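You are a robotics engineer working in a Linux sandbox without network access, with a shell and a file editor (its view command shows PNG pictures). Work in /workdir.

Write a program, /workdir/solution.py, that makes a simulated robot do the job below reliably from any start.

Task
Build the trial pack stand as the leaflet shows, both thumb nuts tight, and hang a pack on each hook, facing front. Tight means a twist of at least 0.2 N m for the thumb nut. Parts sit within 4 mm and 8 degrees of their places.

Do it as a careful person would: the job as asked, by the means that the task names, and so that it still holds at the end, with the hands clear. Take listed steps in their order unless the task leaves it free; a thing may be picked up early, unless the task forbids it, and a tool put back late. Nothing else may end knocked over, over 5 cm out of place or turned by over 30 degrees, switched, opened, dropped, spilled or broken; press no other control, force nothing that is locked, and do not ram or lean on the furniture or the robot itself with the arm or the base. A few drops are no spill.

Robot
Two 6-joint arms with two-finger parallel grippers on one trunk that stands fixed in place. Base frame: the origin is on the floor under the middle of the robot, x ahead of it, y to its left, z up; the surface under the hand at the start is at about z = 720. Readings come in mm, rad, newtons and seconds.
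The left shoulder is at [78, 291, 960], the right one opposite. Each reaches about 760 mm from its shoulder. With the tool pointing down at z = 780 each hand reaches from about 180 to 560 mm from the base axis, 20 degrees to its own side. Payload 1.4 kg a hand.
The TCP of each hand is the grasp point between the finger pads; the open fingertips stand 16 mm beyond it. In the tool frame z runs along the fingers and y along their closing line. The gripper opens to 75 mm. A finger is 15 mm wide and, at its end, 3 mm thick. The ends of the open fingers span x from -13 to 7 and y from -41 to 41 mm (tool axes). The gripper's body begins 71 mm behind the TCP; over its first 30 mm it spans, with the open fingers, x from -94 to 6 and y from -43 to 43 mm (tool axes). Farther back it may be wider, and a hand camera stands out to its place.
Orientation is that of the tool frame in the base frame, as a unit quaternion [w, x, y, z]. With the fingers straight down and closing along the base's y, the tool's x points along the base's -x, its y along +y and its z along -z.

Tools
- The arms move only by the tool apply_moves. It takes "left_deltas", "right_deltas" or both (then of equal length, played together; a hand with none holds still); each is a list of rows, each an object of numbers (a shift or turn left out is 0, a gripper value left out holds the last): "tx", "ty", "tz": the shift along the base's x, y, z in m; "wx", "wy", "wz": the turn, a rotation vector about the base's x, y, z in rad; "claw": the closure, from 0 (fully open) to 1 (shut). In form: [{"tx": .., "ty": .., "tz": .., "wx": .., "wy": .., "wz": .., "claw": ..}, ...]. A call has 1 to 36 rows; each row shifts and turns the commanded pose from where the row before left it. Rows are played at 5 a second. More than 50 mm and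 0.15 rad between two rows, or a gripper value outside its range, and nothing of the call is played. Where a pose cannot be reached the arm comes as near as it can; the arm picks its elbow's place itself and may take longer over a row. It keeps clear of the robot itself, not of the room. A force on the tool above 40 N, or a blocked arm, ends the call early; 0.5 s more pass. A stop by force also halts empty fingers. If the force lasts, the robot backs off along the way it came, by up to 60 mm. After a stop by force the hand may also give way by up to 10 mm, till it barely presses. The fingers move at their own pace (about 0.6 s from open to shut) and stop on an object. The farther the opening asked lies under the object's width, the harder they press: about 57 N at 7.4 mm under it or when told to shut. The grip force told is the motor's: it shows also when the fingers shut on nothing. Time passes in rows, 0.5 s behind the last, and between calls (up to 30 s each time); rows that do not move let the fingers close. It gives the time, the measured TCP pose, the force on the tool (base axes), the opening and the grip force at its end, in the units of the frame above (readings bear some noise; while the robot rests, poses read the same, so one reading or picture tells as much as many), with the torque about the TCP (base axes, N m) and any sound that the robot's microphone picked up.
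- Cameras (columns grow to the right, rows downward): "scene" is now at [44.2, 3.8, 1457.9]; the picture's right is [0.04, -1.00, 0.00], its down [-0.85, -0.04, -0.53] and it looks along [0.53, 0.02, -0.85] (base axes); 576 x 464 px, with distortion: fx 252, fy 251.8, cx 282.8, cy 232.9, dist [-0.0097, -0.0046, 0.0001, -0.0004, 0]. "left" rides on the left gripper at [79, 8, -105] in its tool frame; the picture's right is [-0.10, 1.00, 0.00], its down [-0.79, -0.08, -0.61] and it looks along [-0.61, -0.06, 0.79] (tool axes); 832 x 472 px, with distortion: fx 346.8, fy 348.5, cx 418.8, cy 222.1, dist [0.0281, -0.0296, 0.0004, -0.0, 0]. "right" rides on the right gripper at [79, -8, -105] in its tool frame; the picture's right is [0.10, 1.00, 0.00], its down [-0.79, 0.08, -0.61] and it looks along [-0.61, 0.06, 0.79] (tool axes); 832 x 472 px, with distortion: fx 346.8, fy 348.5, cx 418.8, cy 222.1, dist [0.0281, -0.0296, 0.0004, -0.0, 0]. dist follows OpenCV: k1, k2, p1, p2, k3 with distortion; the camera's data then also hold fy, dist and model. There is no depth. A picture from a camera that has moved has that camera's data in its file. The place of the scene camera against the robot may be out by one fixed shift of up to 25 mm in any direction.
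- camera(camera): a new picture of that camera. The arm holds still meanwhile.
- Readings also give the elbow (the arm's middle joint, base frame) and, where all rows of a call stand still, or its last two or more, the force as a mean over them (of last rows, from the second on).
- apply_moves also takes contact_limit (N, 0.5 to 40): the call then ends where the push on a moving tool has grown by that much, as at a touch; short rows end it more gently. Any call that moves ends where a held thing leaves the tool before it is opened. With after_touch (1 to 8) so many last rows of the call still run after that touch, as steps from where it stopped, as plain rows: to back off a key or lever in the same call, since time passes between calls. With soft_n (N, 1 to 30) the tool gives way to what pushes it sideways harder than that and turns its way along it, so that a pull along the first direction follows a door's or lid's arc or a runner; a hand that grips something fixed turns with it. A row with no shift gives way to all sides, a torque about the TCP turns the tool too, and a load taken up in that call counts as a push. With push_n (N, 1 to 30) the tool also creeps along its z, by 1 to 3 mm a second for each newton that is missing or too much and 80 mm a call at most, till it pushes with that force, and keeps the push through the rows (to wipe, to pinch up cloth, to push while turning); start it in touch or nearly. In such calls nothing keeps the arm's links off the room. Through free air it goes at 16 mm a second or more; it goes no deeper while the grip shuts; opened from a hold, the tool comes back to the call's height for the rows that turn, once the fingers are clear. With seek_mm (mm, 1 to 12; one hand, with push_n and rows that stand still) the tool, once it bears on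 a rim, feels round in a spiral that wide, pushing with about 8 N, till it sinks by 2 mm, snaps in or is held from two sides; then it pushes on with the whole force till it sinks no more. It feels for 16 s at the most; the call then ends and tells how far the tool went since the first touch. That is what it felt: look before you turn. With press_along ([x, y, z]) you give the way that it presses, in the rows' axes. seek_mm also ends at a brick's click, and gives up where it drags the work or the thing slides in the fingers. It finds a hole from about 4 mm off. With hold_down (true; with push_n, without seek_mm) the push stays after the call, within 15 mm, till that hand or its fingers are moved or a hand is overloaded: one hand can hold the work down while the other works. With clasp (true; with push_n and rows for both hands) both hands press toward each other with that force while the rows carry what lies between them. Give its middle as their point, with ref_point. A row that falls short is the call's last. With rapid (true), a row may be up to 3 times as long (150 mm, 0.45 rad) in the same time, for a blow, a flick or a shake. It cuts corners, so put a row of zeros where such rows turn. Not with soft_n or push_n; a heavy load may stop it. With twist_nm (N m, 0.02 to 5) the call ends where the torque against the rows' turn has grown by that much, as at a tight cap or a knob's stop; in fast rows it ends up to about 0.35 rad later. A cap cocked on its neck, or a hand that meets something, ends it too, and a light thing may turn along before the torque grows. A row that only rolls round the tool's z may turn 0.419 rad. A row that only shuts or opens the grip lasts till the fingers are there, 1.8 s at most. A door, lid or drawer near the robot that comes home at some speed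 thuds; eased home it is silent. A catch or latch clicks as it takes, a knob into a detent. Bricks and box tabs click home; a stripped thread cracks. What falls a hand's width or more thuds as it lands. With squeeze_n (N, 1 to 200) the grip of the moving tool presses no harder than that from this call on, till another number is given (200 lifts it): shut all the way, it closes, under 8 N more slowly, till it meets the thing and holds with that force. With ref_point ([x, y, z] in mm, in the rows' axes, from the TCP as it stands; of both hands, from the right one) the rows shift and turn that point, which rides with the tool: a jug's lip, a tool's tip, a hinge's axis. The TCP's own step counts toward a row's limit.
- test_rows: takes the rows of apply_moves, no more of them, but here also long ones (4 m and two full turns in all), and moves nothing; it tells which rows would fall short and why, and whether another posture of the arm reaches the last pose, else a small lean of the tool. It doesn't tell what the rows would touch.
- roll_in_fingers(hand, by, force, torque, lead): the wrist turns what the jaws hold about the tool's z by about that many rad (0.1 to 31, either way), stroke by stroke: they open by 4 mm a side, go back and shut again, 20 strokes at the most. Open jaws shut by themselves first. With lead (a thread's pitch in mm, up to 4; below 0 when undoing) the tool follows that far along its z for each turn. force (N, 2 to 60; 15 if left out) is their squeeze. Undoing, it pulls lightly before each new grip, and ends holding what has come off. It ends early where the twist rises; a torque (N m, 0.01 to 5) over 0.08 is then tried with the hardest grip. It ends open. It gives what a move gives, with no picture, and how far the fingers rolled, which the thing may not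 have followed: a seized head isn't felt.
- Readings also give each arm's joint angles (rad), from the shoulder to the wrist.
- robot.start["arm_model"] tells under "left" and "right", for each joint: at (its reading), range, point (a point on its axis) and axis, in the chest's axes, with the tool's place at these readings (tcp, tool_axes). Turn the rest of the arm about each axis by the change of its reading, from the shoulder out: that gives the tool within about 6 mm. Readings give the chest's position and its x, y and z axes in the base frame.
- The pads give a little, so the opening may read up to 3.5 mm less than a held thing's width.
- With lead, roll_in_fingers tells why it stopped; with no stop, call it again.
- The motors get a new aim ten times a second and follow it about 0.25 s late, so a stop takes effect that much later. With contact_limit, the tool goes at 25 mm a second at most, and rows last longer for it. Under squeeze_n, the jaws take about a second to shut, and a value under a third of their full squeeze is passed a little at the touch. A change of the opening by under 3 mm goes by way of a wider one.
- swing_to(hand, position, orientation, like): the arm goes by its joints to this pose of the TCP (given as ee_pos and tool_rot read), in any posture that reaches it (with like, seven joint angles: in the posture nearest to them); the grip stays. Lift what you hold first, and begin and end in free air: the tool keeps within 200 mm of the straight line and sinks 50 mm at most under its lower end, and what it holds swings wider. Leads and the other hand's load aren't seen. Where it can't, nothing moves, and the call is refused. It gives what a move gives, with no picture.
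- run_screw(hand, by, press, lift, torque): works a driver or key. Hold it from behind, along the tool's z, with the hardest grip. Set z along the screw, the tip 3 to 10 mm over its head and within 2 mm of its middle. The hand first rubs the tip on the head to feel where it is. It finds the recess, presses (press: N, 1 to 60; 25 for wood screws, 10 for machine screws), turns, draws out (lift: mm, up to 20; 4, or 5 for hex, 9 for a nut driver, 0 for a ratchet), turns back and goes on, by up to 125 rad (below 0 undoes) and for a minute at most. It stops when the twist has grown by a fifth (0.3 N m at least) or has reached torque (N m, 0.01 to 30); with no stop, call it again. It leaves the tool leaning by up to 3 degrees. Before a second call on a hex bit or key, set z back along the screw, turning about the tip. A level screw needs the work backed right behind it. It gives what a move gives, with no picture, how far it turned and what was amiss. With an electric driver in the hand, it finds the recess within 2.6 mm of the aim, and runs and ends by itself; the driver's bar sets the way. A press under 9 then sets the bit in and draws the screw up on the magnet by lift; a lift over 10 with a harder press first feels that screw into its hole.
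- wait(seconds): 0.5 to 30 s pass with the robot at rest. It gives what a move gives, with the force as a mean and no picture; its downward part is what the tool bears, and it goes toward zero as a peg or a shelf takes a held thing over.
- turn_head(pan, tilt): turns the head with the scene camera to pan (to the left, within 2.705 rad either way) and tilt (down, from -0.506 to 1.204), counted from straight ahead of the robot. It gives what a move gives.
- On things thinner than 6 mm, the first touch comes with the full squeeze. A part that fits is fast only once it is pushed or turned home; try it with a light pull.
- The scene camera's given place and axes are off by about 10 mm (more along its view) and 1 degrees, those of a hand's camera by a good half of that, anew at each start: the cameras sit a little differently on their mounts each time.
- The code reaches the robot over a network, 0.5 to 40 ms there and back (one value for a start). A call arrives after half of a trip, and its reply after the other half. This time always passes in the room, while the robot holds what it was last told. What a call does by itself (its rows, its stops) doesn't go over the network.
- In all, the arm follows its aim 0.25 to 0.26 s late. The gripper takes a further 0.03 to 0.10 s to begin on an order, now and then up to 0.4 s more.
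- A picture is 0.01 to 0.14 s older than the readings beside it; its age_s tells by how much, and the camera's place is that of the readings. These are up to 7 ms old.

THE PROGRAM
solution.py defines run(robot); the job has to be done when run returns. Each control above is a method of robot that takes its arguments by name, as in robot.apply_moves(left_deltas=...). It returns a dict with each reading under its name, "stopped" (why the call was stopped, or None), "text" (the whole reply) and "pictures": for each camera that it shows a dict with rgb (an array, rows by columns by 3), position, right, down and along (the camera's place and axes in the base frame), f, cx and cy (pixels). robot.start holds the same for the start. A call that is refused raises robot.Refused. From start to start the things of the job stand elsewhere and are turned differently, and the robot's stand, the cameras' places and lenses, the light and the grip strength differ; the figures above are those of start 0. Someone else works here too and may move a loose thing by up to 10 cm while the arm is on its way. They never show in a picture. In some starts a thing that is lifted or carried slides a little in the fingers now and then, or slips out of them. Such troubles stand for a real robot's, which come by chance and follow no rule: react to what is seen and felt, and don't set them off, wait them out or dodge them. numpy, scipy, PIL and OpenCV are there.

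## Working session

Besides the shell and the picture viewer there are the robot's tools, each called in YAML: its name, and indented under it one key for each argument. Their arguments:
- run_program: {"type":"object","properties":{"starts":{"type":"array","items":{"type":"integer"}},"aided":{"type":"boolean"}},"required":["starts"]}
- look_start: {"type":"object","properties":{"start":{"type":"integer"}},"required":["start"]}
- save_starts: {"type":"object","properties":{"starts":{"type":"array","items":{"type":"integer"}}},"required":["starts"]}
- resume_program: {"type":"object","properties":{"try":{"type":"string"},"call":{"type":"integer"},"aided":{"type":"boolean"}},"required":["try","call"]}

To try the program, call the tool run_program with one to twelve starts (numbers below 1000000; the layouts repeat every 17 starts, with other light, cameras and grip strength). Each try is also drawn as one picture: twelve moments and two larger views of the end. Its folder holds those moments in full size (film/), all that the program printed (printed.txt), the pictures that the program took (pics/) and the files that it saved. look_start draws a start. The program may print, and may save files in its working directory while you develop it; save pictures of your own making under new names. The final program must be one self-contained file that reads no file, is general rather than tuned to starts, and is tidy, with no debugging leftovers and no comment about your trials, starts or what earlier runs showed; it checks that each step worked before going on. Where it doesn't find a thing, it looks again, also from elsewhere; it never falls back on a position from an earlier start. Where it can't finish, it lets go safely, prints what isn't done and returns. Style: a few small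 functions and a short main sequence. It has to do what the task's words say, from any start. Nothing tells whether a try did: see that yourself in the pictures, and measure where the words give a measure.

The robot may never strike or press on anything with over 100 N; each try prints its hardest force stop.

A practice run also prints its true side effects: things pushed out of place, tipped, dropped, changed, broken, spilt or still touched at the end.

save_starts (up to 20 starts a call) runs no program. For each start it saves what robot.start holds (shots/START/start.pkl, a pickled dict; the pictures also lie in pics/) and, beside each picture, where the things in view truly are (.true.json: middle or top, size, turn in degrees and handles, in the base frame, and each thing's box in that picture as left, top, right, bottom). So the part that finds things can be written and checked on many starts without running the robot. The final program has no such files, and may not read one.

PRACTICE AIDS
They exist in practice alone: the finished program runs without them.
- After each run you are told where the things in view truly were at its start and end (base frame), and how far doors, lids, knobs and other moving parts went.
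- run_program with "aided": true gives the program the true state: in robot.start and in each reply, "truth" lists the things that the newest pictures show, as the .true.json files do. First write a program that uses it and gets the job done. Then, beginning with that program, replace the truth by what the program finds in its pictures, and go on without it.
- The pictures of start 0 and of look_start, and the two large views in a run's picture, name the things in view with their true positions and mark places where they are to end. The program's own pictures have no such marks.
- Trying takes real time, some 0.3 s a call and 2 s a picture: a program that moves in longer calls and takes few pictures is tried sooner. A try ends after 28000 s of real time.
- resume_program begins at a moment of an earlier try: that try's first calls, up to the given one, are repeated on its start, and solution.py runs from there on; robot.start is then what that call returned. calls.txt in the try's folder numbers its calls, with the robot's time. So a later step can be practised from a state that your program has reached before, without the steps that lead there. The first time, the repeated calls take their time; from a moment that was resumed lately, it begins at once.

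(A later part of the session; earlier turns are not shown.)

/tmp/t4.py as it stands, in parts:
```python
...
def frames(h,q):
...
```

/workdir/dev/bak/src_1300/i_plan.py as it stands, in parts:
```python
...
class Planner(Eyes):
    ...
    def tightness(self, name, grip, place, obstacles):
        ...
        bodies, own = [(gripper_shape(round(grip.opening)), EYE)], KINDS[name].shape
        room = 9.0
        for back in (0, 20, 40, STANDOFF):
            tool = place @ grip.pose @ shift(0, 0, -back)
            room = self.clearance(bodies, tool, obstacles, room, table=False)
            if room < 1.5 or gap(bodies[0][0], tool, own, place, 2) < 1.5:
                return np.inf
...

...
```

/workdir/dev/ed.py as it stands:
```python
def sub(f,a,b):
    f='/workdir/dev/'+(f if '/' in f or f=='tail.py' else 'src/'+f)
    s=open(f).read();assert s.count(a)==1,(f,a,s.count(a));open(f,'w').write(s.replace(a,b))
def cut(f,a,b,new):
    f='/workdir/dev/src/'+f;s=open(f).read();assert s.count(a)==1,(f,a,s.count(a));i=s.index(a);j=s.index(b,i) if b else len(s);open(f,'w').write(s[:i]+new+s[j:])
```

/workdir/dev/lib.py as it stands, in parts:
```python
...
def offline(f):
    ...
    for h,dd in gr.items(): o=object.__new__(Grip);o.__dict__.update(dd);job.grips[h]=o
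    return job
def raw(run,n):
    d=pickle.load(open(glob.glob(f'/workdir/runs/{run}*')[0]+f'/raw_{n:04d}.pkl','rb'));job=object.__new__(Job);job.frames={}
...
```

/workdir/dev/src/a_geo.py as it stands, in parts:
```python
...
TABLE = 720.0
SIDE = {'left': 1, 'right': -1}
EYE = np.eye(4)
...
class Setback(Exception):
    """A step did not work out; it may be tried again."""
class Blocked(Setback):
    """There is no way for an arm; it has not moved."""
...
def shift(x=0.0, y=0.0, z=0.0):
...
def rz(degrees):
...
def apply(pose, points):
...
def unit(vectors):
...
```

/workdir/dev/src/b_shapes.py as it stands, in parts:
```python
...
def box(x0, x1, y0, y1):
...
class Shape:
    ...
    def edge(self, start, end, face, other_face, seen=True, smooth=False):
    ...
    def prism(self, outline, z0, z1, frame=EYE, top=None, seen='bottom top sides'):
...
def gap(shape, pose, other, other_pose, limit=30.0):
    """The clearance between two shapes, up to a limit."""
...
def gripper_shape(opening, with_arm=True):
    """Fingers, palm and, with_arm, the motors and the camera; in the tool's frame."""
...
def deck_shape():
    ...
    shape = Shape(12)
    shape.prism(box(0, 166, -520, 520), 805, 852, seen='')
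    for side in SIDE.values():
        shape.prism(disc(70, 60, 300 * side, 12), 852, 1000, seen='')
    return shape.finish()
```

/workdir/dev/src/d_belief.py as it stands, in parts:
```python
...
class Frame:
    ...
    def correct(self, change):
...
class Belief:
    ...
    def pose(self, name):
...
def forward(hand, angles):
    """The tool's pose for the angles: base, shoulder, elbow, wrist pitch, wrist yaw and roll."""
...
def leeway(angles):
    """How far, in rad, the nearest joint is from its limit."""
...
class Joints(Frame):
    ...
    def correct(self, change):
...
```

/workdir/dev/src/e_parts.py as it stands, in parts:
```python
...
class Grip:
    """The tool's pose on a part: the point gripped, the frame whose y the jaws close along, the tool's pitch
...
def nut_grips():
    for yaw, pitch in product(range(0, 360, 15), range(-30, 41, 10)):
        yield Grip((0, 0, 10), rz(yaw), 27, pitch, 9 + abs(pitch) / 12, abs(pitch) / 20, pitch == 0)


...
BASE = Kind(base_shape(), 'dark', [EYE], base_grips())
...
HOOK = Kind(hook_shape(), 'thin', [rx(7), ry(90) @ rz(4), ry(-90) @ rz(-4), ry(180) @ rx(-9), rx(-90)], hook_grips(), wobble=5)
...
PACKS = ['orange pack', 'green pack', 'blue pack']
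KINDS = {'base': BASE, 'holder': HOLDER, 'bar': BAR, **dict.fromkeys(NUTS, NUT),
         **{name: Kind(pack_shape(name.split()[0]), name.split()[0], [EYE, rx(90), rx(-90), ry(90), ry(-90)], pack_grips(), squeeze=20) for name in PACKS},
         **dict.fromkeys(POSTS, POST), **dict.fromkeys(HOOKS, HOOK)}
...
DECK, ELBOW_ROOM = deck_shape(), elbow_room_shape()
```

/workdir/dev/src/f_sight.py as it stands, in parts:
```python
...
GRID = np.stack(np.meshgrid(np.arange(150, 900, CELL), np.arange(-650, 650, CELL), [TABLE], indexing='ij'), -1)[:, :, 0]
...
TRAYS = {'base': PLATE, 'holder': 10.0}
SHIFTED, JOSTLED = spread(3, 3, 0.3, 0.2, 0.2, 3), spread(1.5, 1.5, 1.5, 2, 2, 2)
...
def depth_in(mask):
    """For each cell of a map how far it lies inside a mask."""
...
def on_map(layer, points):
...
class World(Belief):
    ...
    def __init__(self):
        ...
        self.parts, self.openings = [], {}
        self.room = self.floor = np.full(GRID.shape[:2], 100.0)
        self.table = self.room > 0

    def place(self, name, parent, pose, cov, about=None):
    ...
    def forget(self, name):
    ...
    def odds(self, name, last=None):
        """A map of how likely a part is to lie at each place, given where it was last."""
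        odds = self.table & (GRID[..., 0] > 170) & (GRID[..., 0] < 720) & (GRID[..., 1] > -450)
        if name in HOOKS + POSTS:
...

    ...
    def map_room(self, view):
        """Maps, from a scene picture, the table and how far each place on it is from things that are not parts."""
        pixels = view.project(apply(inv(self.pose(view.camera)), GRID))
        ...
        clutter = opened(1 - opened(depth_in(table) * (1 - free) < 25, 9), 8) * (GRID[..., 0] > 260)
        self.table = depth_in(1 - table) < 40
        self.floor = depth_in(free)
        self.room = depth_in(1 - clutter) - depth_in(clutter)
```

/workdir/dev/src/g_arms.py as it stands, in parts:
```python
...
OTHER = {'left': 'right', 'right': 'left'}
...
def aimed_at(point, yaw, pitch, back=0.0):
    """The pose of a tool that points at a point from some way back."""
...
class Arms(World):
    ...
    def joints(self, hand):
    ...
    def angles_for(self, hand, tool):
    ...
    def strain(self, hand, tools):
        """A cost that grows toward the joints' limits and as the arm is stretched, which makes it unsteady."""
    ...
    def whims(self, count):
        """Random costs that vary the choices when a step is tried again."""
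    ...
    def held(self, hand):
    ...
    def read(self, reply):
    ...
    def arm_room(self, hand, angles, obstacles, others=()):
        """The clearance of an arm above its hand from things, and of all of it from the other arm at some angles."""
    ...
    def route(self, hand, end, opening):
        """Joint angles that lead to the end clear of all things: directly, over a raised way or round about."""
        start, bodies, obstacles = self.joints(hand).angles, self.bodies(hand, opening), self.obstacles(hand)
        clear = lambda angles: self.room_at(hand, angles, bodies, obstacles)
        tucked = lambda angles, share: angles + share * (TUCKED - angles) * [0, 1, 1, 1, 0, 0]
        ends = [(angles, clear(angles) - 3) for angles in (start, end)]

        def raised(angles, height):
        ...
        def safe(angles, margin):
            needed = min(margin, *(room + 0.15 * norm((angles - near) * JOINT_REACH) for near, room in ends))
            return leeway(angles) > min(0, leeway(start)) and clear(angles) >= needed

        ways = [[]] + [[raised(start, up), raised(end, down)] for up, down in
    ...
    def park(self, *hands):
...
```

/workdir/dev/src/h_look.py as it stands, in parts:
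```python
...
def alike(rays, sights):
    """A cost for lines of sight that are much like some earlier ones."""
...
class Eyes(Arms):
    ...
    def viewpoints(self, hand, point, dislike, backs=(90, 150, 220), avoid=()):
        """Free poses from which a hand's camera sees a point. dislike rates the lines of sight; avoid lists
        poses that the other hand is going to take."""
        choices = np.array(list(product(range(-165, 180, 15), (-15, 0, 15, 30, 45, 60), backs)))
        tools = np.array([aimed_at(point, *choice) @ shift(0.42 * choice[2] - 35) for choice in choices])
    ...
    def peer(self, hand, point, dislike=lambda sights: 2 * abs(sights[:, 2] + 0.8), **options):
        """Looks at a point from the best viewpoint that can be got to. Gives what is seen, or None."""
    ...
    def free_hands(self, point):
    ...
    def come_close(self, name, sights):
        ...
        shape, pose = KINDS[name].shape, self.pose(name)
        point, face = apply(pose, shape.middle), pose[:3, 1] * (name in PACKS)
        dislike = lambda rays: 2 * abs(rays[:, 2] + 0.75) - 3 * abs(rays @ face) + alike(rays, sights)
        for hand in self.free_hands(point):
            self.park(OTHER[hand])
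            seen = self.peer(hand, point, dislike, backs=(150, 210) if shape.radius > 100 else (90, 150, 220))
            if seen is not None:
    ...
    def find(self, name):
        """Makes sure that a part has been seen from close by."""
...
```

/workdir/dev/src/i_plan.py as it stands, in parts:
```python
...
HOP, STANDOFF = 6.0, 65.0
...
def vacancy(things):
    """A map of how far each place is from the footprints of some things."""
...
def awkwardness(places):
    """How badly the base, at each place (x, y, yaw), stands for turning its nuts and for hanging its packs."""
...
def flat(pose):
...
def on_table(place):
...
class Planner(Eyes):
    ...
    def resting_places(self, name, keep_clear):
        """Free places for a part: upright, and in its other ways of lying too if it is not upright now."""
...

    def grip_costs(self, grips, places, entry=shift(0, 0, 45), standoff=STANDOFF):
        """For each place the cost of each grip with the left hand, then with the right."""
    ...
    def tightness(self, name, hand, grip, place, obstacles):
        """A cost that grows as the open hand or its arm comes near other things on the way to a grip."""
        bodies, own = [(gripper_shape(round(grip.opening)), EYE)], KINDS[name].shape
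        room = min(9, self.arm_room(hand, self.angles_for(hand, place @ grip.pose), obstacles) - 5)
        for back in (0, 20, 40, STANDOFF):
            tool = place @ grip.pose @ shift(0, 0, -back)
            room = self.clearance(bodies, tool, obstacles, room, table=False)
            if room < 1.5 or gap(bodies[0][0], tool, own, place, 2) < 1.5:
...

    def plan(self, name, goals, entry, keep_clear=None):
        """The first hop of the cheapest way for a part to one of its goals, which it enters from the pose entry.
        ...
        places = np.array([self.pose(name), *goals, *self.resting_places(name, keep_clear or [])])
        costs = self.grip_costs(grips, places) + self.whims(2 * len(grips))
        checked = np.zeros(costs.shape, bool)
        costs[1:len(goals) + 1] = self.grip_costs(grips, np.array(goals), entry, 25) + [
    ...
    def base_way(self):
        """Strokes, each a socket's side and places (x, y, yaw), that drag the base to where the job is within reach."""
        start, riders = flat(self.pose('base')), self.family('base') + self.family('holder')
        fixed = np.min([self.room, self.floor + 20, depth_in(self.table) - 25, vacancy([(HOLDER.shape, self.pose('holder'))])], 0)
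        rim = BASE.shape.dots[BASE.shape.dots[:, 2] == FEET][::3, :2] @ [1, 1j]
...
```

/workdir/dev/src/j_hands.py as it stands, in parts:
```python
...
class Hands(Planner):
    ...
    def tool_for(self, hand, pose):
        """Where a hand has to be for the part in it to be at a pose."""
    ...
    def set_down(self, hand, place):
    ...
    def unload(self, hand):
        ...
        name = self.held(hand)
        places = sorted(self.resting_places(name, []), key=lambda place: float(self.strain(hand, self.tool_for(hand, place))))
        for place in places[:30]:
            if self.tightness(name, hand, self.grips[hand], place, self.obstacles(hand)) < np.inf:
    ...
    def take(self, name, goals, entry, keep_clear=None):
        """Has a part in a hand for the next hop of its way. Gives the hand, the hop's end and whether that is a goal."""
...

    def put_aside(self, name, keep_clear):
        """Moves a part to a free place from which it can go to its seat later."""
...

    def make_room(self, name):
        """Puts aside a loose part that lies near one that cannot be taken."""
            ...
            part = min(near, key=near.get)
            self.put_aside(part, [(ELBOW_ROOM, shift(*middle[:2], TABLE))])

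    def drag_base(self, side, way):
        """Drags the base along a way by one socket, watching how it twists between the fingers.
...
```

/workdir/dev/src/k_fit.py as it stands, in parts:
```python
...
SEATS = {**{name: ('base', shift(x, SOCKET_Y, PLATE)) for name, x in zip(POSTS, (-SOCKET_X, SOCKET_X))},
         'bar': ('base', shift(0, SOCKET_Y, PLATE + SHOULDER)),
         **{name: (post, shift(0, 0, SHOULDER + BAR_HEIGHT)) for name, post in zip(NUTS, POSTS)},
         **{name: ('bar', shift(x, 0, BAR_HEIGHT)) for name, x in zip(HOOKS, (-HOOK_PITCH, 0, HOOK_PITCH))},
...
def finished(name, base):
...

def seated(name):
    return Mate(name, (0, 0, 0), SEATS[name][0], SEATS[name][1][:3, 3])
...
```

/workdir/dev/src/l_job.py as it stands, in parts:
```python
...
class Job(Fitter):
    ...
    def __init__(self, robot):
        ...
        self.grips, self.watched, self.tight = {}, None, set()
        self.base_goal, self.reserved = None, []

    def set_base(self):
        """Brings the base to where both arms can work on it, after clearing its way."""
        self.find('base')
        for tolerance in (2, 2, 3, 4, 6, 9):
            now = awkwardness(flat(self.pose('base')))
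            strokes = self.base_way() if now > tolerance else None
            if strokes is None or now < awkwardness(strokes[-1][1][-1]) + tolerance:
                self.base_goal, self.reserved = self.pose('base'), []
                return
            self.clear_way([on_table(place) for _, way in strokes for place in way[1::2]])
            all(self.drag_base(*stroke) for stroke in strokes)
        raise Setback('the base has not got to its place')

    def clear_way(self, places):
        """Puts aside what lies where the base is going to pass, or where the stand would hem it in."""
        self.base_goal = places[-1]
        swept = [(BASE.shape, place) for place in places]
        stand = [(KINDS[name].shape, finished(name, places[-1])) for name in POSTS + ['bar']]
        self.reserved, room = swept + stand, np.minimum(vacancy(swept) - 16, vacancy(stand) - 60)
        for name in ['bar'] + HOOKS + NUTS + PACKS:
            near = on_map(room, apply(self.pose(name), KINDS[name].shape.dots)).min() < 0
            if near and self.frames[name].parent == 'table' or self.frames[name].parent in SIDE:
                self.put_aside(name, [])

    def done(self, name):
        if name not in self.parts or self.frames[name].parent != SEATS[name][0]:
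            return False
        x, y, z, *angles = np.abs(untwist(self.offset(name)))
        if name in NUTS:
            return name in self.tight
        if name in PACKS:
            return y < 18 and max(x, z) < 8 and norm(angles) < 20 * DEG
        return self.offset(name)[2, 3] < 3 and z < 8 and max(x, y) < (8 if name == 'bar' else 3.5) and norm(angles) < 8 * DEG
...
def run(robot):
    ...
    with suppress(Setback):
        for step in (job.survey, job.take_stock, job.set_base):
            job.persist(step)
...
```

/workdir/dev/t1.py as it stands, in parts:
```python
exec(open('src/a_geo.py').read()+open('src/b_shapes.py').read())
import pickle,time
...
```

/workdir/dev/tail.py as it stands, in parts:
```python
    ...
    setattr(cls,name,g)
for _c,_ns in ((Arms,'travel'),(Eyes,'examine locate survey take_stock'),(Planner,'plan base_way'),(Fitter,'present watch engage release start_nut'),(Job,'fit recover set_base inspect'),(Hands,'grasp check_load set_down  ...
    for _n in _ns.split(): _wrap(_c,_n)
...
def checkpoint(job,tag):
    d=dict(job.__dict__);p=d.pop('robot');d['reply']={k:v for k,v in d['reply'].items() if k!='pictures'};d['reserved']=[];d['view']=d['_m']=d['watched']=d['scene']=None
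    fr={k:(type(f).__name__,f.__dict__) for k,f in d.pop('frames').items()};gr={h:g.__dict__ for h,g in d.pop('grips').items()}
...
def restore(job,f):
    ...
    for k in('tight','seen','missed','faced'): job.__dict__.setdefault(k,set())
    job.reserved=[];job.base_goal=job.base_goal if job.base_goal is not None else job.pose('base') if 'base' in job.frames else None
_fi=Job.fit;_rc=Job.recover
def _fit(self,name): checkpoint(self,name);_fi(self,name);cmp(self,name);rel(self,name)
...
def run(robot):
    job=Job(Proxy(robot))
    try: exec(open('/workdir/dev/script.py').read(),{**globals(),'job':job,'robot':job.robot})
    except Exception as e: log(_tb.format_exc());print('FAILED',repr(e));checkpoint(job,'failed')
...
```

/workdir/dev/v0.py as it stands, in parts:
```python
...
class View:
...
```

View /tmp/a.png

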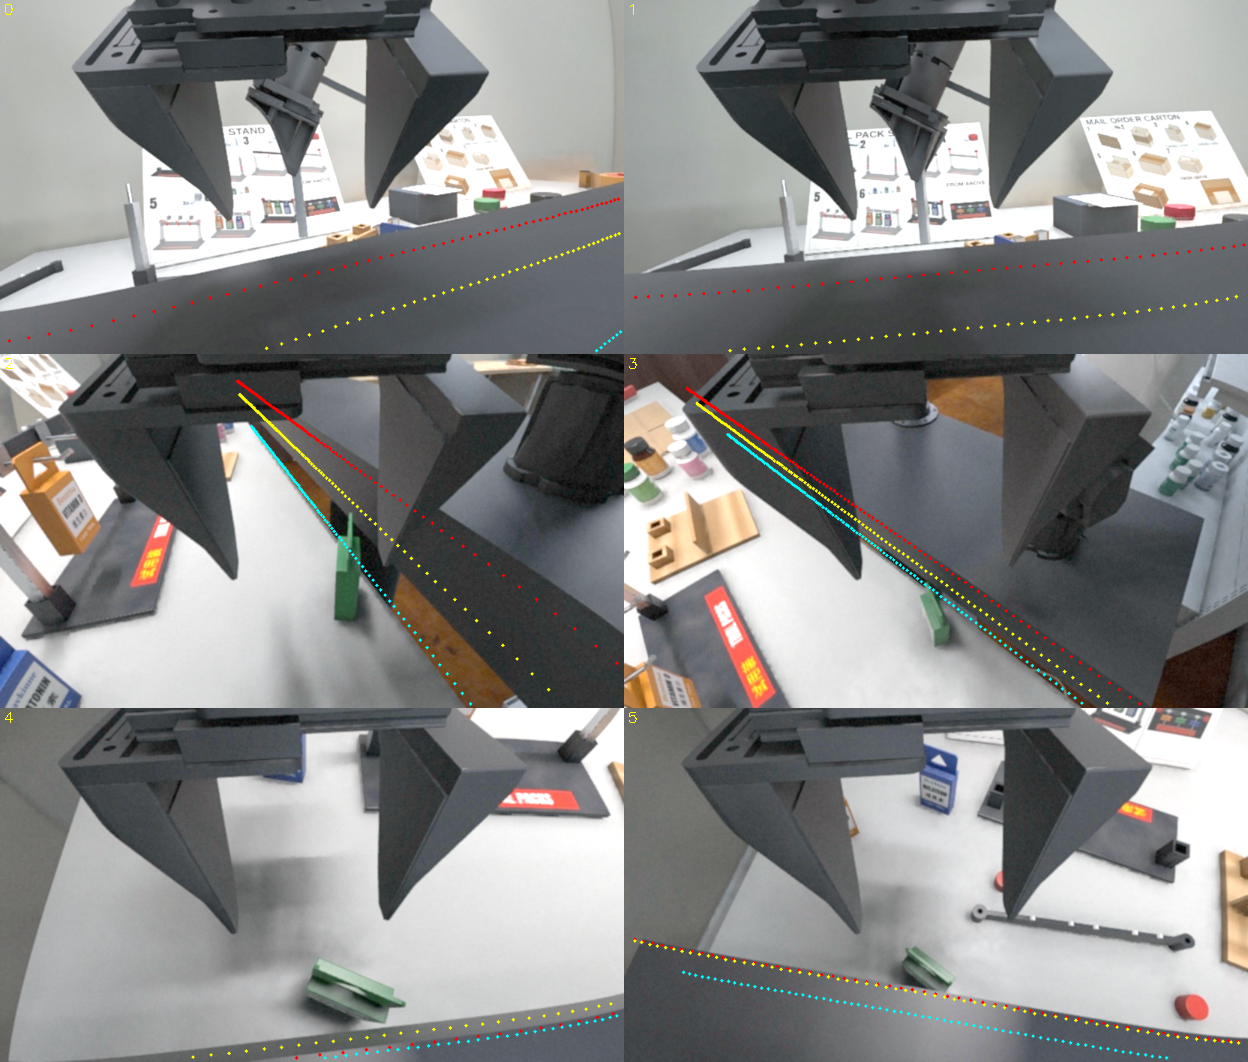

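```bash
cd /workdir/dev; cp -r src bak/src_048; python3 - <<'E'
from ed import *
sub('b_shapes.py',"shape.prism(box(0, 166, -520, 520), 805, 852, seen='')","shape.prism(box(0, 166, -520, 520), 795, 866, seen='')")
sub('b_shapes.py',"300 * side, 12), 852, 1000","300 * side, 12), 866, 1000")
# inland map
sub('f_sight.py',"""        self.room = self.floor = np.full(GRID.shape[:2], 100.0)
        self.table = self.room > 0
""","""        self.room = self.floor = self.inland = np.full(GRID.shape[:2], 100.0)
""")
sub('f_sight.py',"odds = self.table & (GRID","odds = (self.inland > -40) & (GRID")
sub('f_sight.py',"        self.table = depth_in(1 - table) < 40\n","        self.inland = depth_in(table) - depth_in(1 - table)\n")
sub('f_sight.py','"""Maps, from a scene picture, the table and how far each place on it is from things that are not parts."""','"""Maps, from a scene picture, how far each place is from the table\'s edge and from things that are not parts."""')
sub('i_plan.py',"depth_in(self.table) - 25","self.inland + 15")
sub('i_plan.py',"""    def grip_costs(self""","""    def exposure(self, name, place):
        \"\"\"A cost for leaving a part near the table's edge.\"\"\"
        return max(0, 130 - on_map(self.inland, apply(place, KINDS[name].shape.corners)).min()) / 50

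    def grip_costs(self""")
sub('i_plan.py',"""        costs = self.grip_costs(grips, places) + self.whims(2 * len(grips))
        checked =""","""        costs = self.grip_costs(grips, places) + self.whims(2 * len(grips)) + [[self.exposure(name, place)] for place in places]
        checked =""")
sub('i_plan.py',"""        room = min(9, self.arm_room(hand, self.angles_for(hand, place @ grip.pose), obstacles) - 5)
        for back in (0, 20, 40, STANDOFF):
            tool = place @ grip.pose @ shift(0, 0, -back)
""","""        room = 9
        for back in (0, 20, 40, STANDOFF):
            tool = place @ grip.pose @ shift(0, 0, -back)
            room = min(room, self.arm_room(hand, self.angles_for(hand, tool), obstacles) - 5)
""")
sub('i_plan.py',"""    def plan(self, name""","""    def hemmed(self, name, obstacles):
        \"\"\"Tells whether some things leave no easy grip on a part.\"\"\"
        grips, place = KINDS[name].grips, self.pose(name)
        return not any(cost < 3 and self.tightness(name, hand, grip, place, obstacles) < 1
                       for cost, (hand, grip) in zip(self.grip_costs(grips, place[None])[0], product(SIDE, grips)))

    def plan(self, name""")
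sub('j_hands.py',"""        places = sorted(self.resting_places(name, []), key=lambda place: float(self.strain(hand, self.tool_for(hand, place))))
        for place in places[:30]:""","""        cost = lambda place: self.strain(hand, self.tool_for(hand, place)) + self.exposure(name, place)
        for place in sorted(self.resting_places(name, []), key=cost)[:30]:""")
sub('g_arms.py',"""        ends = [(angles, clear(angles) - 3) for angles in (start, end)]
""","""        inland = lambda angles: on_map(self.inland, forward(hand, angles)[:3, 3])
        ends = [(angles, clear(angles) - 3) for angles in (start, end)]
        if self.arm_room(hand, end, obstacles) < 0:
            raise Blocked('there is no room for the arm')
""")
sub('g_arms.py',"""            return leeway(angles) > min(0, leeway(start)) and clear(angles) >= needed
""","""            astray = self.held(hand) and margin > 10 and inland(angles) < min(100, inland(start), inland(end)) - 20
            return not astray and leeway(angles) > min(0, leeway(start)) and clear(angles) >= needed
""")
sub('g_arms.py','"""Joint angles that lead to the end clear of all things: directly, over a raised way or round about."""','"""Joint angles that lead to the end clear of all things: directly, over a raised way or round about.\n        A load is kept over the table."""')
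cut('h_look.py',"        dislike = lambda rays: 2 * abs(rays[:, 2] + 0.75) - 3","            self.park(OTHER[hand])\n            seen = self.peer(hand, point, dislike, backs","""        dislike = lambda rays: (np.where(rays[:, 2] < -0.94, np.inf if name in PACKS else 0, 2 * abs(rays[:, 2] + 0.75))
                                - 3 * abs(rays @ face) + alike(rays, sights))
        for hand in self.free_hands(point)[::-1 if len(sights) == 2 else 1]:
""")
sub('h_look.py',"""(np.where(rays[:, 2] < -0.94, np.inf if name in PACKS else 0, 2 * abs(rays[:, 2] + 0.75))
                                - 3 * abs(rays @ face) + alike(rays, sights))""","""(2 * abs(rays[:, 2] + 0.75) - 3 * abs(rays @ face) + alike(rays, sights)
                                + np.where(rays[:, 2] < steepest, np.inf, 0))""")
sub('h_look.py',"point, face = apply(pose, shape.middle), pose[:3, 1] * (name in PACKS)","point, face, steepest = apply(pose, shape.middle), pose[:3, 1] * (name in PACKS), -0.94 if name in PACKS else -1")
sub('h_look.py',"choices = np.array(list(product(range(-165, 180, 15), (-15, 0, 15, 30, 45, 60), backs)))","choices = np.array(list(product(range(-165, 180, 15), (-15, 0, 15, 30, 45, 60), backs)))")
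cut('l_job.py',"    def set_base(self):","    def done(self",'''    def set_base(self):
        """Brings the base to where both arms can work on it, after clearing its way."""
        self.find('base')
        for tolerance in (2, 2, 3, 4, 6, 9):
            now = awkwardness(flat(self.pose('base')))
            strokes = self.base_way() if now > tolerance else None
            if strokes is None or now < awkwardness(strokes[-1][1][-1]) + tolerance:
                return
            self.clear_way([on_table(place) for _, way in strokes for place in way[1::2]])
            all(self.drag_base(*stroke) for stroke in strokes)
        raise Setback('the base has not got to its place')

    def loose_parts(self):
        return [name for name in SEATS if name in self.parts and self.frames[name].parent in ('table', *SIDE)]

    def clear_way(self, places):
        """Puts aside what lies where the base is going to pass."""
        self.base_places = places
        room = vacancy([(BASE.shape, place) for place in places])
        for name in self.loose_parts():
            if on_map(room, apply(self.pose(name), KINDS[name].shape.dots)).min() < 16 or name in map(self.held, SIDE):
                self.put_aside(name)
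        self.base_places = []

    def clear_stand(self):
        """Puts aside what the stand would hem in as it grows."""
        trays = [(KINDS[name].shape, self.pose(name)) for name in TRAYS] + [(DECK, EYE)]
        for name in self.loose_parts():
            if self.hemmed(name, trays + stand_before(name, self.pose('base'))):
                self.attempt(self.put_aside, name)

''')
sub('l_job.py',"self.base_goal, self.reserved = None, []","self.base_places = []")
sub('l_job.py',"(job.survey, job.take_stock, job.set_base)","(job.survey, job.take_stock, job.set_base, job.clear_stand)")
cut('j_hands.py',"    def put_aside(self","    def make_room",'''    def put_aside(self, name, *keep_clear):
        """Moves a part to a free place from which it can go to its seat later."""
        places = self.base_places or [self.pose('base')]
        goals = [finished(name, places[-1]) @ twin for twin in KINDS[name].twins]
        keep_clear = [*keep_clear, *((BASE.shape, place) for place in places), *stand_before(name, places[-1])]
        self.set_down(*self.take(name, goals, EYE, keep_clear)[:2])

''')
sub('j_hands.py',"self.put_aside(part, [(ELBOW_ROOM, shift(*middle[:2], TABLE))])","self.put_aside(part, (ELBOW_ROOM, shift(*middle[:2], TABLE)))")
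sub('k_fit.py',"""def seated(name):""",'''def stand_before(name, base):
    """The shapes and poses of the parts that are fitted before one."""
    return [(KINDS[part].shape, finished(part, base)) for part in takewhile(lambda part: part != name, SEATS)]


def seated(name):''')
sub('tail.py',"d['reserved']=[];","")
sub('tail.py',"    job.reserved=[];job.base_goal=job.base_goal if job.base_goal is not None else job.pose('base') if 'base' in job.frames else None\n","    job.base_places=[]\n    if 'inland' not in d: job.inland=depth_in(job.table)-40\n")
sub('tail.py',"'fit recover set_base inspect'","'fit recover set_base clear_stand inspect'")
s=open('lib.py').read().replace("    return job\ndef raw","    job.base_places=[]\n    if 'inland' not in d: job.inland=depth_in(job.table)-40\n    return job\ndef raw");open('lib.py','w').write(s)
open('script.py','w').write("whole(job,'survey','take_stock','set_base','clear_stand')\n")
E
cat > /tmp/t15.py <<'E'
import sys;sys.path.insert(0,'/workdir/dev')
from lib import *
import re
for R in sorted(glob.glob('/workdir/runs/04[3-8]_*')):
    m=re.search(r'checkpoint left post call (\d+)',open(R+'/log.txt').read())
    if not m: continue
    j=offline(f'{R}/ck_{int(m[1]):04d}.pkl');t=time.time()
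    trays=[(KINDS[n].shape,j.pose(n)) for n in TRAYS]+[(DECK,EYE)]
    h=[n for n in j.loose_parts() if j.hemmed(n,trays+stand_before(n,j.pose('base')))]
    out=[]
    for n in PACKS:
        p=apply(j.pose(n),KINDS[n].shape.middle);face=j.pose(n)[:3,1]
        for hand in j.free_hands(p):
            o=OTHER[hand];j.joints(o).angles=j.angles_for(o,shift(60,300*SIDE[o])@rz(70*SIDE[o])@aimed_at((220,0,1000),0,5));j.joints(o).correct(0)
            v=next(j.viewpoints(hand,p,lambda r:2*abs(r[:,2]+.75)-3*abs(r@face)+np.where(r[:,2]<-.94,np.inf,0)),None)
            if v is None: out.append(f'{n[0]}{hand[0]}-');continue
            r=unit(p-(v@j.frames[hand+' camera'].local)[:3,3]);out.append(f'{n[0]}{hand[0]}{abs(r@face):.1f}');break
    print(R[14:],h,*out,round(time.time()-t,1))
E
python3 /tmp/t15.py
```

```text
043_start1 ['second nut'] ol0.8 gl0.6 bl0.8 0.4
043_start12 [] ol0.8 gl0.6 bl0.8 0.1
043_start3 [] ol0.8 gl0.8 bl0.7 0.1
043_start4 [] ol0.8 gl0.8 bl0.8 0.1
043_start6 [] ol0.8 gl0.8 bl0.6 0.1
043_start8 [] ol0.6 gl0.6 bl0.8 0.2
045_start0 [] ol0.8 gl0.6 bl0.8 0.1
045_start1 ['second nut'] ol0.8 gl0.6 bl0.8 0.3
045_start5 [] ol0.8 gl0.8 bl0.8 0.1
045_start6 [] ol0.8 gl0.8 bl0.6 0.1
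046_start11 ['second hook'] ol0.8 gl0.8 bl0.6 0.2
046_start7 ['first nut', 'first hook'] ol0.8 gl- gr0.5 br0.8 0.4
048_start10 ['second nut', 'green pack'] ol0.8 gl0.1 bl0.8 0.4
048_start11 ['second hook'] ol0.8 gl0.8 bl0.8 0.2
048_start7 ['first nut'] ol0.8 gl- gr0.5 br0.8 0.4
048_start9 [] ol0.6 gl0.6 bl0.8 0.1
```

```bash
cd /workdir/dev; grep -n 'def hemmed' -A6 src/i_plan.py; grep -n 'def clear_stand' -A8 src/l_job.py; python3 - <<'E'
from ed import *
cut('i_plan.py',"    def hemmed(self","    def plan(self",'''    def hardship(self, name, obstacles):
        """The cost of the easiest grip on a part among some things."""
        grips, place, least = KINDS[name].grips, self.pose(name), np.inf
        for cost, (hand, grip) in zip(self.grip_costs(grips, place[None])[0], product(SIDE, grips)):
            if cost < least:
                least = min(least, cost + self.tightness(name, hand, grip, place, obstacles))
        return least

''')
sub('l_job.py',"if self.hemmed(name, trays + stand_before(name, self.pose('base'))):","if self.hardship(name, trays + stand_before(name, self.pose('base'))) > self.hardship(name, trays) + 1.5:")
E
cat > /tmp/t15.py <<'E'
import sys;sys.path.insert(0,'/workdir/dev')
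from lib import *
import re
for R in sorted(glob.glob('/workdir/runs/04[3-8]_*')):
    m=re.search(r'checkpoint left post call (\d+)',open(R+'/log.txt').read())
    if not m: continue
    j=offline(f'{R}/ck_{int(m[1]):04d}.pkl');t=time.time()
    trays=[(KINDS[n].shape,j.pose(n)) for n in TRAYS]+[(DECK,EYE)]
    h=[(n,round(j.hardship(n,trays),1),round(j.hardship(n,trays+stand_before(n,j.pose('base'))),1)) for n in j.loose_parts()]
    print(R[14:],[f'{n} {a} {b} at {j.pose(n)[:2,3]}' for n,a,b in h if b>1.5],round(time.time()-t,1))
E
python3 /tmp/t15.py
```

```text
105:    def hemmed(self, name, obstacles):
106-        """Tells whether some things leave no easy grip on a part."""
107-        grips, place = KINDS[name].grips, self.pose(name)
108-        return not any(cost < 3 and self.tightness(name, hand, grip, place, obstacles) < 1
109-                       for cost, (hand, grip) in zip(self.grip_costs(grips, place[None])[0], product(SIDE, grips)))
110-
111-    def plan(self, name, goals, entry, keep_clear=None):
35:    def clear_stand(self):
36-        """Puts aside what the stand would hem in as it grows."""
37-        trays = [(KINDS[name].shape, self.pose(name)) for name in TRAYS] + [(DECK, EYE)]
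38-        for name in self.loose_parts():
39-            if self.hemmed(name, trays + stand_before(name, self.pose('base'))):
40-                self.attempt(self.put_aside, name)
41-
42-    def done(self, name):
43-        if name not in self.parts or self.frames[name].parent != SEATS[name][0]:
043_start1 ['first nut 2.5 2.5 at [208.3  96. ]', 'second nut 3.2 3.2 at [204.8 -23.6]'] 1.1
043_start12 [] 0.3
043_start3 ['blue pack 1.9 1.9 at [538.4 168.2]'] 0.3
043_start4 [] 0.2
043_start6 [] 0.3
043_start8 [] 0.3
045_start0 [] 0.3
045_start1 ['first nut 2.4 2.4 at [206.4  94.1]', 'second nut 4.1 4.1 at [203.8 -25. ]'] 0.8
045_start5 [] 0.3
045_start6 [] 0.3
046_start11 ['second hook 5.0 5.0 at [ 427.7 -292. ]'] 0.6
046_start7 ['first nut 3.4 3.4 at [204.3 139.5]', 'first hook 3.8 3.8 at [ 560.1 -130.8]', 'green pack 1.9 1.9 at [195.8 244.5]'] 0.5
048_start10 ['second nut inf inf at [196.5 -55.5]', 'green pack 1.7 3.6 at [181.6 241.4]'] 0.4
048_start11 ['second hook 3.7 3.7 at [ 426.9 -294.8]'] 0.4
048_start7 ['first nut 3.7 3.7 at [202.6 137.9]', 'green pack 1.8 1.8 at [195.4 243.5]'] 0.5
048_start9 [] 0.3
```

```bash
cd /workdir/dev; grep 'grasp second nut\|grasp first nut' ../runs/048_start10/log.txt ../runs/048_start7/log.txt ../runs/045_start1/log.txt | cut -c1-120; cat > /tmp/t16.py <<'E'
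import sys;sys.path.insert(0,'/workdir/dev')
from lib import *
import re
R='/workdir/runs/048_start10'
m=re.search(r'checkpoint left post call (\d+)',open(R+'/log.txt').read());j=offline(f'{R}/ck_{int(m[1]):04d}.pkl');name='second nut';T=j.pose(name)
G=[Grip((0,0,10),rz(y),27,p,9+abs(p)/12,abs(p)/20,p==0,sp) for y in range(0,360,15) for p in (-40,-35,-30,-20,-10,0,10,20,30,40) for sp in (20,)]
co=j.grip_costs(G,T[None])[0];out=[]
for c,(h,g) in zip(co,product(SIDE,G)):
    if c<np.inf:
        tool=T@g.pose;d=[gap(gripper_shape(g.opening),tool@shift(0,0,-b),DECK,EYE) for b in (0,20,40,65)];a=min(j.arm_room(h,j.angles_for(h,tool@shift(0,0,-b)),[(DECK,EYE)]) for b in (0,65))
        out.append((-min(d),h,g.pitch,round(np.degrees(np.arctan2(-tool[1,0],-tool[0,0]))),round(c,1),np.array(d),round(a)))
for o in sorted(out,key=lambda o:o[0])[:16]: print(*o[1:])
E
python3 /tmp/t16.py
```

```text
../runs/048_start10/log.txt:252s #164 grasp first nut left grip(p0 w27 b9)
../runs/048_start10/log.txt:659s #556 grasp first nut left grip(p0 w27 b9)
../runs/048_start10/log.txt:874s #679 grasp second nut right grip(p-30 w27 b12)
../runs/048_start10/log.txt:897s #704 grasp second nut right grip(p-10 w27 b10)
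../runs/048_start10/log.txt:916s #733 grasp second nut right grip(p0 w27 b9)
../runs/045_start1/log.txt:545s #354 grasp first nut left grip(p-30 w27 b12)
../runs/045_start1/log.txt:580s #382 grasp first nut left grip(p0 w27 b9)
../runs/045_start1/log.txt:844s #516 grasp second nut right grip(p-30 w27 b12)
../runs/045_start1/log.txt:870s #540 grasp second nut right grip(p0 w27 b9)
left -40 4 3.1 [12.7 30.  30.  30. ] 40
right -40 4 2.1 [12.7 30.  30.  30. ] 40
right -40 -11 1.8 [10.5 27.7 30.  30. ] 40
left -40 19 1.9 [ 9.8 25.2 30.  30. ] 40
right -40 19 2.8 [ 9.8 25.2 30.  30. ] 40
right -40 -26 1.7 [ 8.8 22.6 30.  30. ] 40
left -40 34 1.7 [ 8.6 20.4 30.  30. ] 40
right -40 -41 1.6 [ 7.7 18.2 29.2 29.2] 40
left -40 49 1.9 [ 6.1 17.5 24.3 28.6] 40
right -40 -56 1.7 [ 6.  14.6 18.7 23.7] 40
left -35 4 2.3 [ 4.4 16.8 30.  30. ] 40
right -35 4 1.7 [ 4.4 16.8 30.  30. ] 40
right -35 -11 1.6 [ 3.  16.6 30.  30. ] 40
left -35 19 1.7 [ 1.4 16.7 30.  30. ] 40
right -35 19 2.0 [ 1.4 16.7 30.  30. ] 40
right -35 -56 1.6 [ 0.6 11.3 17.8 21.1] 40
```

```bash
cd /workdir/dev; python3 - <<'E'
from ed import *
sub('e_parts.py',"for yaw, pitch in product(range(0, 360, 15), range(-30, 41, 10)):","for yaw, pitch in product(range(0, 360, 15), range(-40, 41, 10)):")
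E
python3 /tmp/t15.py | grep 'start10\|start7\|start1 '; cat > /tmp/t17.py <<'E'
import sys;sys.path.insert(0,'/workdir/dev')
from lib import *
import re
def chain(j,name):
    seat=finished(name,j.pose('base'));entry=ENTRIES[name];out=''
    for k in range(5):
        try: hand,grip,place,last=j.plan(name,[seat@tw for tw in KINDS[name].twins],seat@entry@inv(seat))
        except Setback as e: return out+'X'
        out+=f'{hand[0]}{grip.pitch}'+('.' if last else '>')
        if last: return out
        j.place(name,'table',place,SHIFTED)
R='/workdir/runs/048_start11';L=open(R+'/log.txt').read()
for name in ('right post','bar','first nut','third hook','blue pack'):
    m=re.search(f'checkpoint {name} call (\\d+)',L)
    for r,rest in enumerate(KINDS[name].rests):
        o=[]
        for x,y,yaw in ((300,250,0),(280,50,100),(420,300,200),(270,-60,290)):
            j=offline(f'{R}/ck_{int(m[1]):04d}.pkl')
            for n in j.loose_parts():
                if n!=name: j.forget(n)
            j.place(name,'table',shift(x,y,TABLE)@rz(yaw)@rest,SHIFTED);o.append(chain(j,name))
        print(name,r,*o,flush=True)
E
time python3 /tmp/t17.py
```

```text
043_start1 ['first nut 1.6 1.7 at [208.3  96. ]', 'second nut 1.7 1.7 at [204.8 -23.6]'] 1.2
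045_start1 ['first nut 1.7 1.7 at [206.4  94.1]', 'second nut 1.8 1.8 at [203.8 -25. ]'] 1.1
046_start7 ['first nut 1.7 1.7 at [204.3 139.5]', 'first hook 3.8 3.8 at [ 560.1 -130.8]', 'green pack 1.9 1.9 at [195.8 244.5]'] 0.9
048_start10 ['second nut 1.8 2.8 at [196.5 -55.5]', 'green pack 1.7 3.6 at [181.6 241.4]'] 0.6
048_start7 ['first nut 1.7 1.7 at [202.6 137.9]', 'green pack 1.8 1.8 at [195.4 243.5]'] 0.5
right post 0 r50. r20. l50. r10.
right post 1 l60. X l50. X
bar 0 l10>l30. r30. l20. r20.
first nut 0 l0. l0. l0. l0.
third hook 0 l0>l40. r0. l0>r40. r10.
third hook 1 l75>l-42>l40. l-42>l40. l-42>l40. l90>l-42>r40.
third hook 2 l-90>l-42>r40. l90>l-42>r30. l75>l-42>r40. l-42>l40.
third hook 3 X X X X
third hook 4 X X X X
blue pack 0 r50. l15>l40. l40. l0>l40.
blue pack 1 r-50>r40. r90>r50>l50. l50>r40. X
blue pack 2 l50. X l60>l40. X
blue pack 3 l60>l40. l-60>l40. l-60>l40. r60>l30>r40.
blue pack 4 l-90>l-60>l40. r-45>l0>l40. l105>l60>l40. r60>l40.
real	0m21.760s
user	0m21.368s
sys	0m0.568s
```

```bash
cd /workdir/dev; cat > /tmp/t18.py <<'E'
import sys;sys.path.insert(0,'/workdir/dev')
from lib import *
def low(rest,g): return apply(rest@g.pose,gripper_shape(g.opening).corners)[:,2].min()
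for pair in ((0,4),(3,4)):
  out=[]
  for yaw,p,y,z,back in product((90,270),range(-180,180,2),(-3,0,3),(-11,-7,-3),(13,15,17)):
    g=Grip((0,y,z),rz(yaw),20,p,back,spare=12);l=[low(HOOK.rests[r],g) for r in pair]
    if min(l)>1.5: out.append((round(min(l),1),yaw,p,y,z,back,round(gap(gripper_shape(g.opening),g.pose,HOOK.shape,EYE),1),apply(g.pose,[(7,0,16),(-5,0,16)])[:,1:].ravel().round()))
  print(pair,len(out))
  for o in sorted(out,key=lambda o:-o[0]):
    if o[5]==15 and o[3]==-3 and o[4]==-7 or o[5]==13 and o[3]==0 and o[4]==-7: print('  ',*o)
E
python3 /tmp/t18.py
```

```text
(0, 4) 0
(3, 4) 0
```

```bash
cd /workdir/dev; cat > /tmp/t18.py <<'E'
import sys;sys.path.insert(0,'/workdir/dev')
from lib import *
def low(rest,g): return apply(rest@g.pose,gripper_shape(g.opening).corners)[:,2].min()
for r in (0,3,4):
  print(r,HOOK.rests[r][:3,3],HOOK.rests[r][2,:3].round(2))
  for yaw in (90,270):
    for pt,back in (((0,-3,-7),15),((0,-20,-14),14)):
      ok=[p for p in range(-180,181,2) if low(HOOK.rests[r],Grip(pt,rz(yaw),20,p,back,spare=12))>1.5]
      print('    ',yaw,pt,[ (a) for a in ok if a-2 not in ok or a+2 not in ok])
E
python3 /tmp/t18.py
```

```text
0 [ 0.  27.2 22.6] [0.  0.1 1. ]
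     90 (0, -3, -7) [-50, 44]
     90 (0, -20, -14) [-46, 16]
     270 (0, -3, -7) [-36, 58]
     270 (0, -20, -14) [-32, 30]
3 [ 0.  29.7  3.9] [-0.   0.2 -1. ]
     90 (0, -3, -7) [-180, -122, 148, 180]
     90 (0, -20, -14) [-180, -122, 146, 180]
     270 (0, -3, -7) [-180, -140, 130, 180]
     270 (0, -20, -14) [-180, -140, 128, 180]
4 [0.  9.5 6.3] [ 0. -1.  0.]
     90 (0, -3, -7) [50, 138]
     90 (0, -20, -14) [42, 144]
     270 (0, -3, -7) [-130, -42]
     270 (0, -20, -14) [-138, -36]
```

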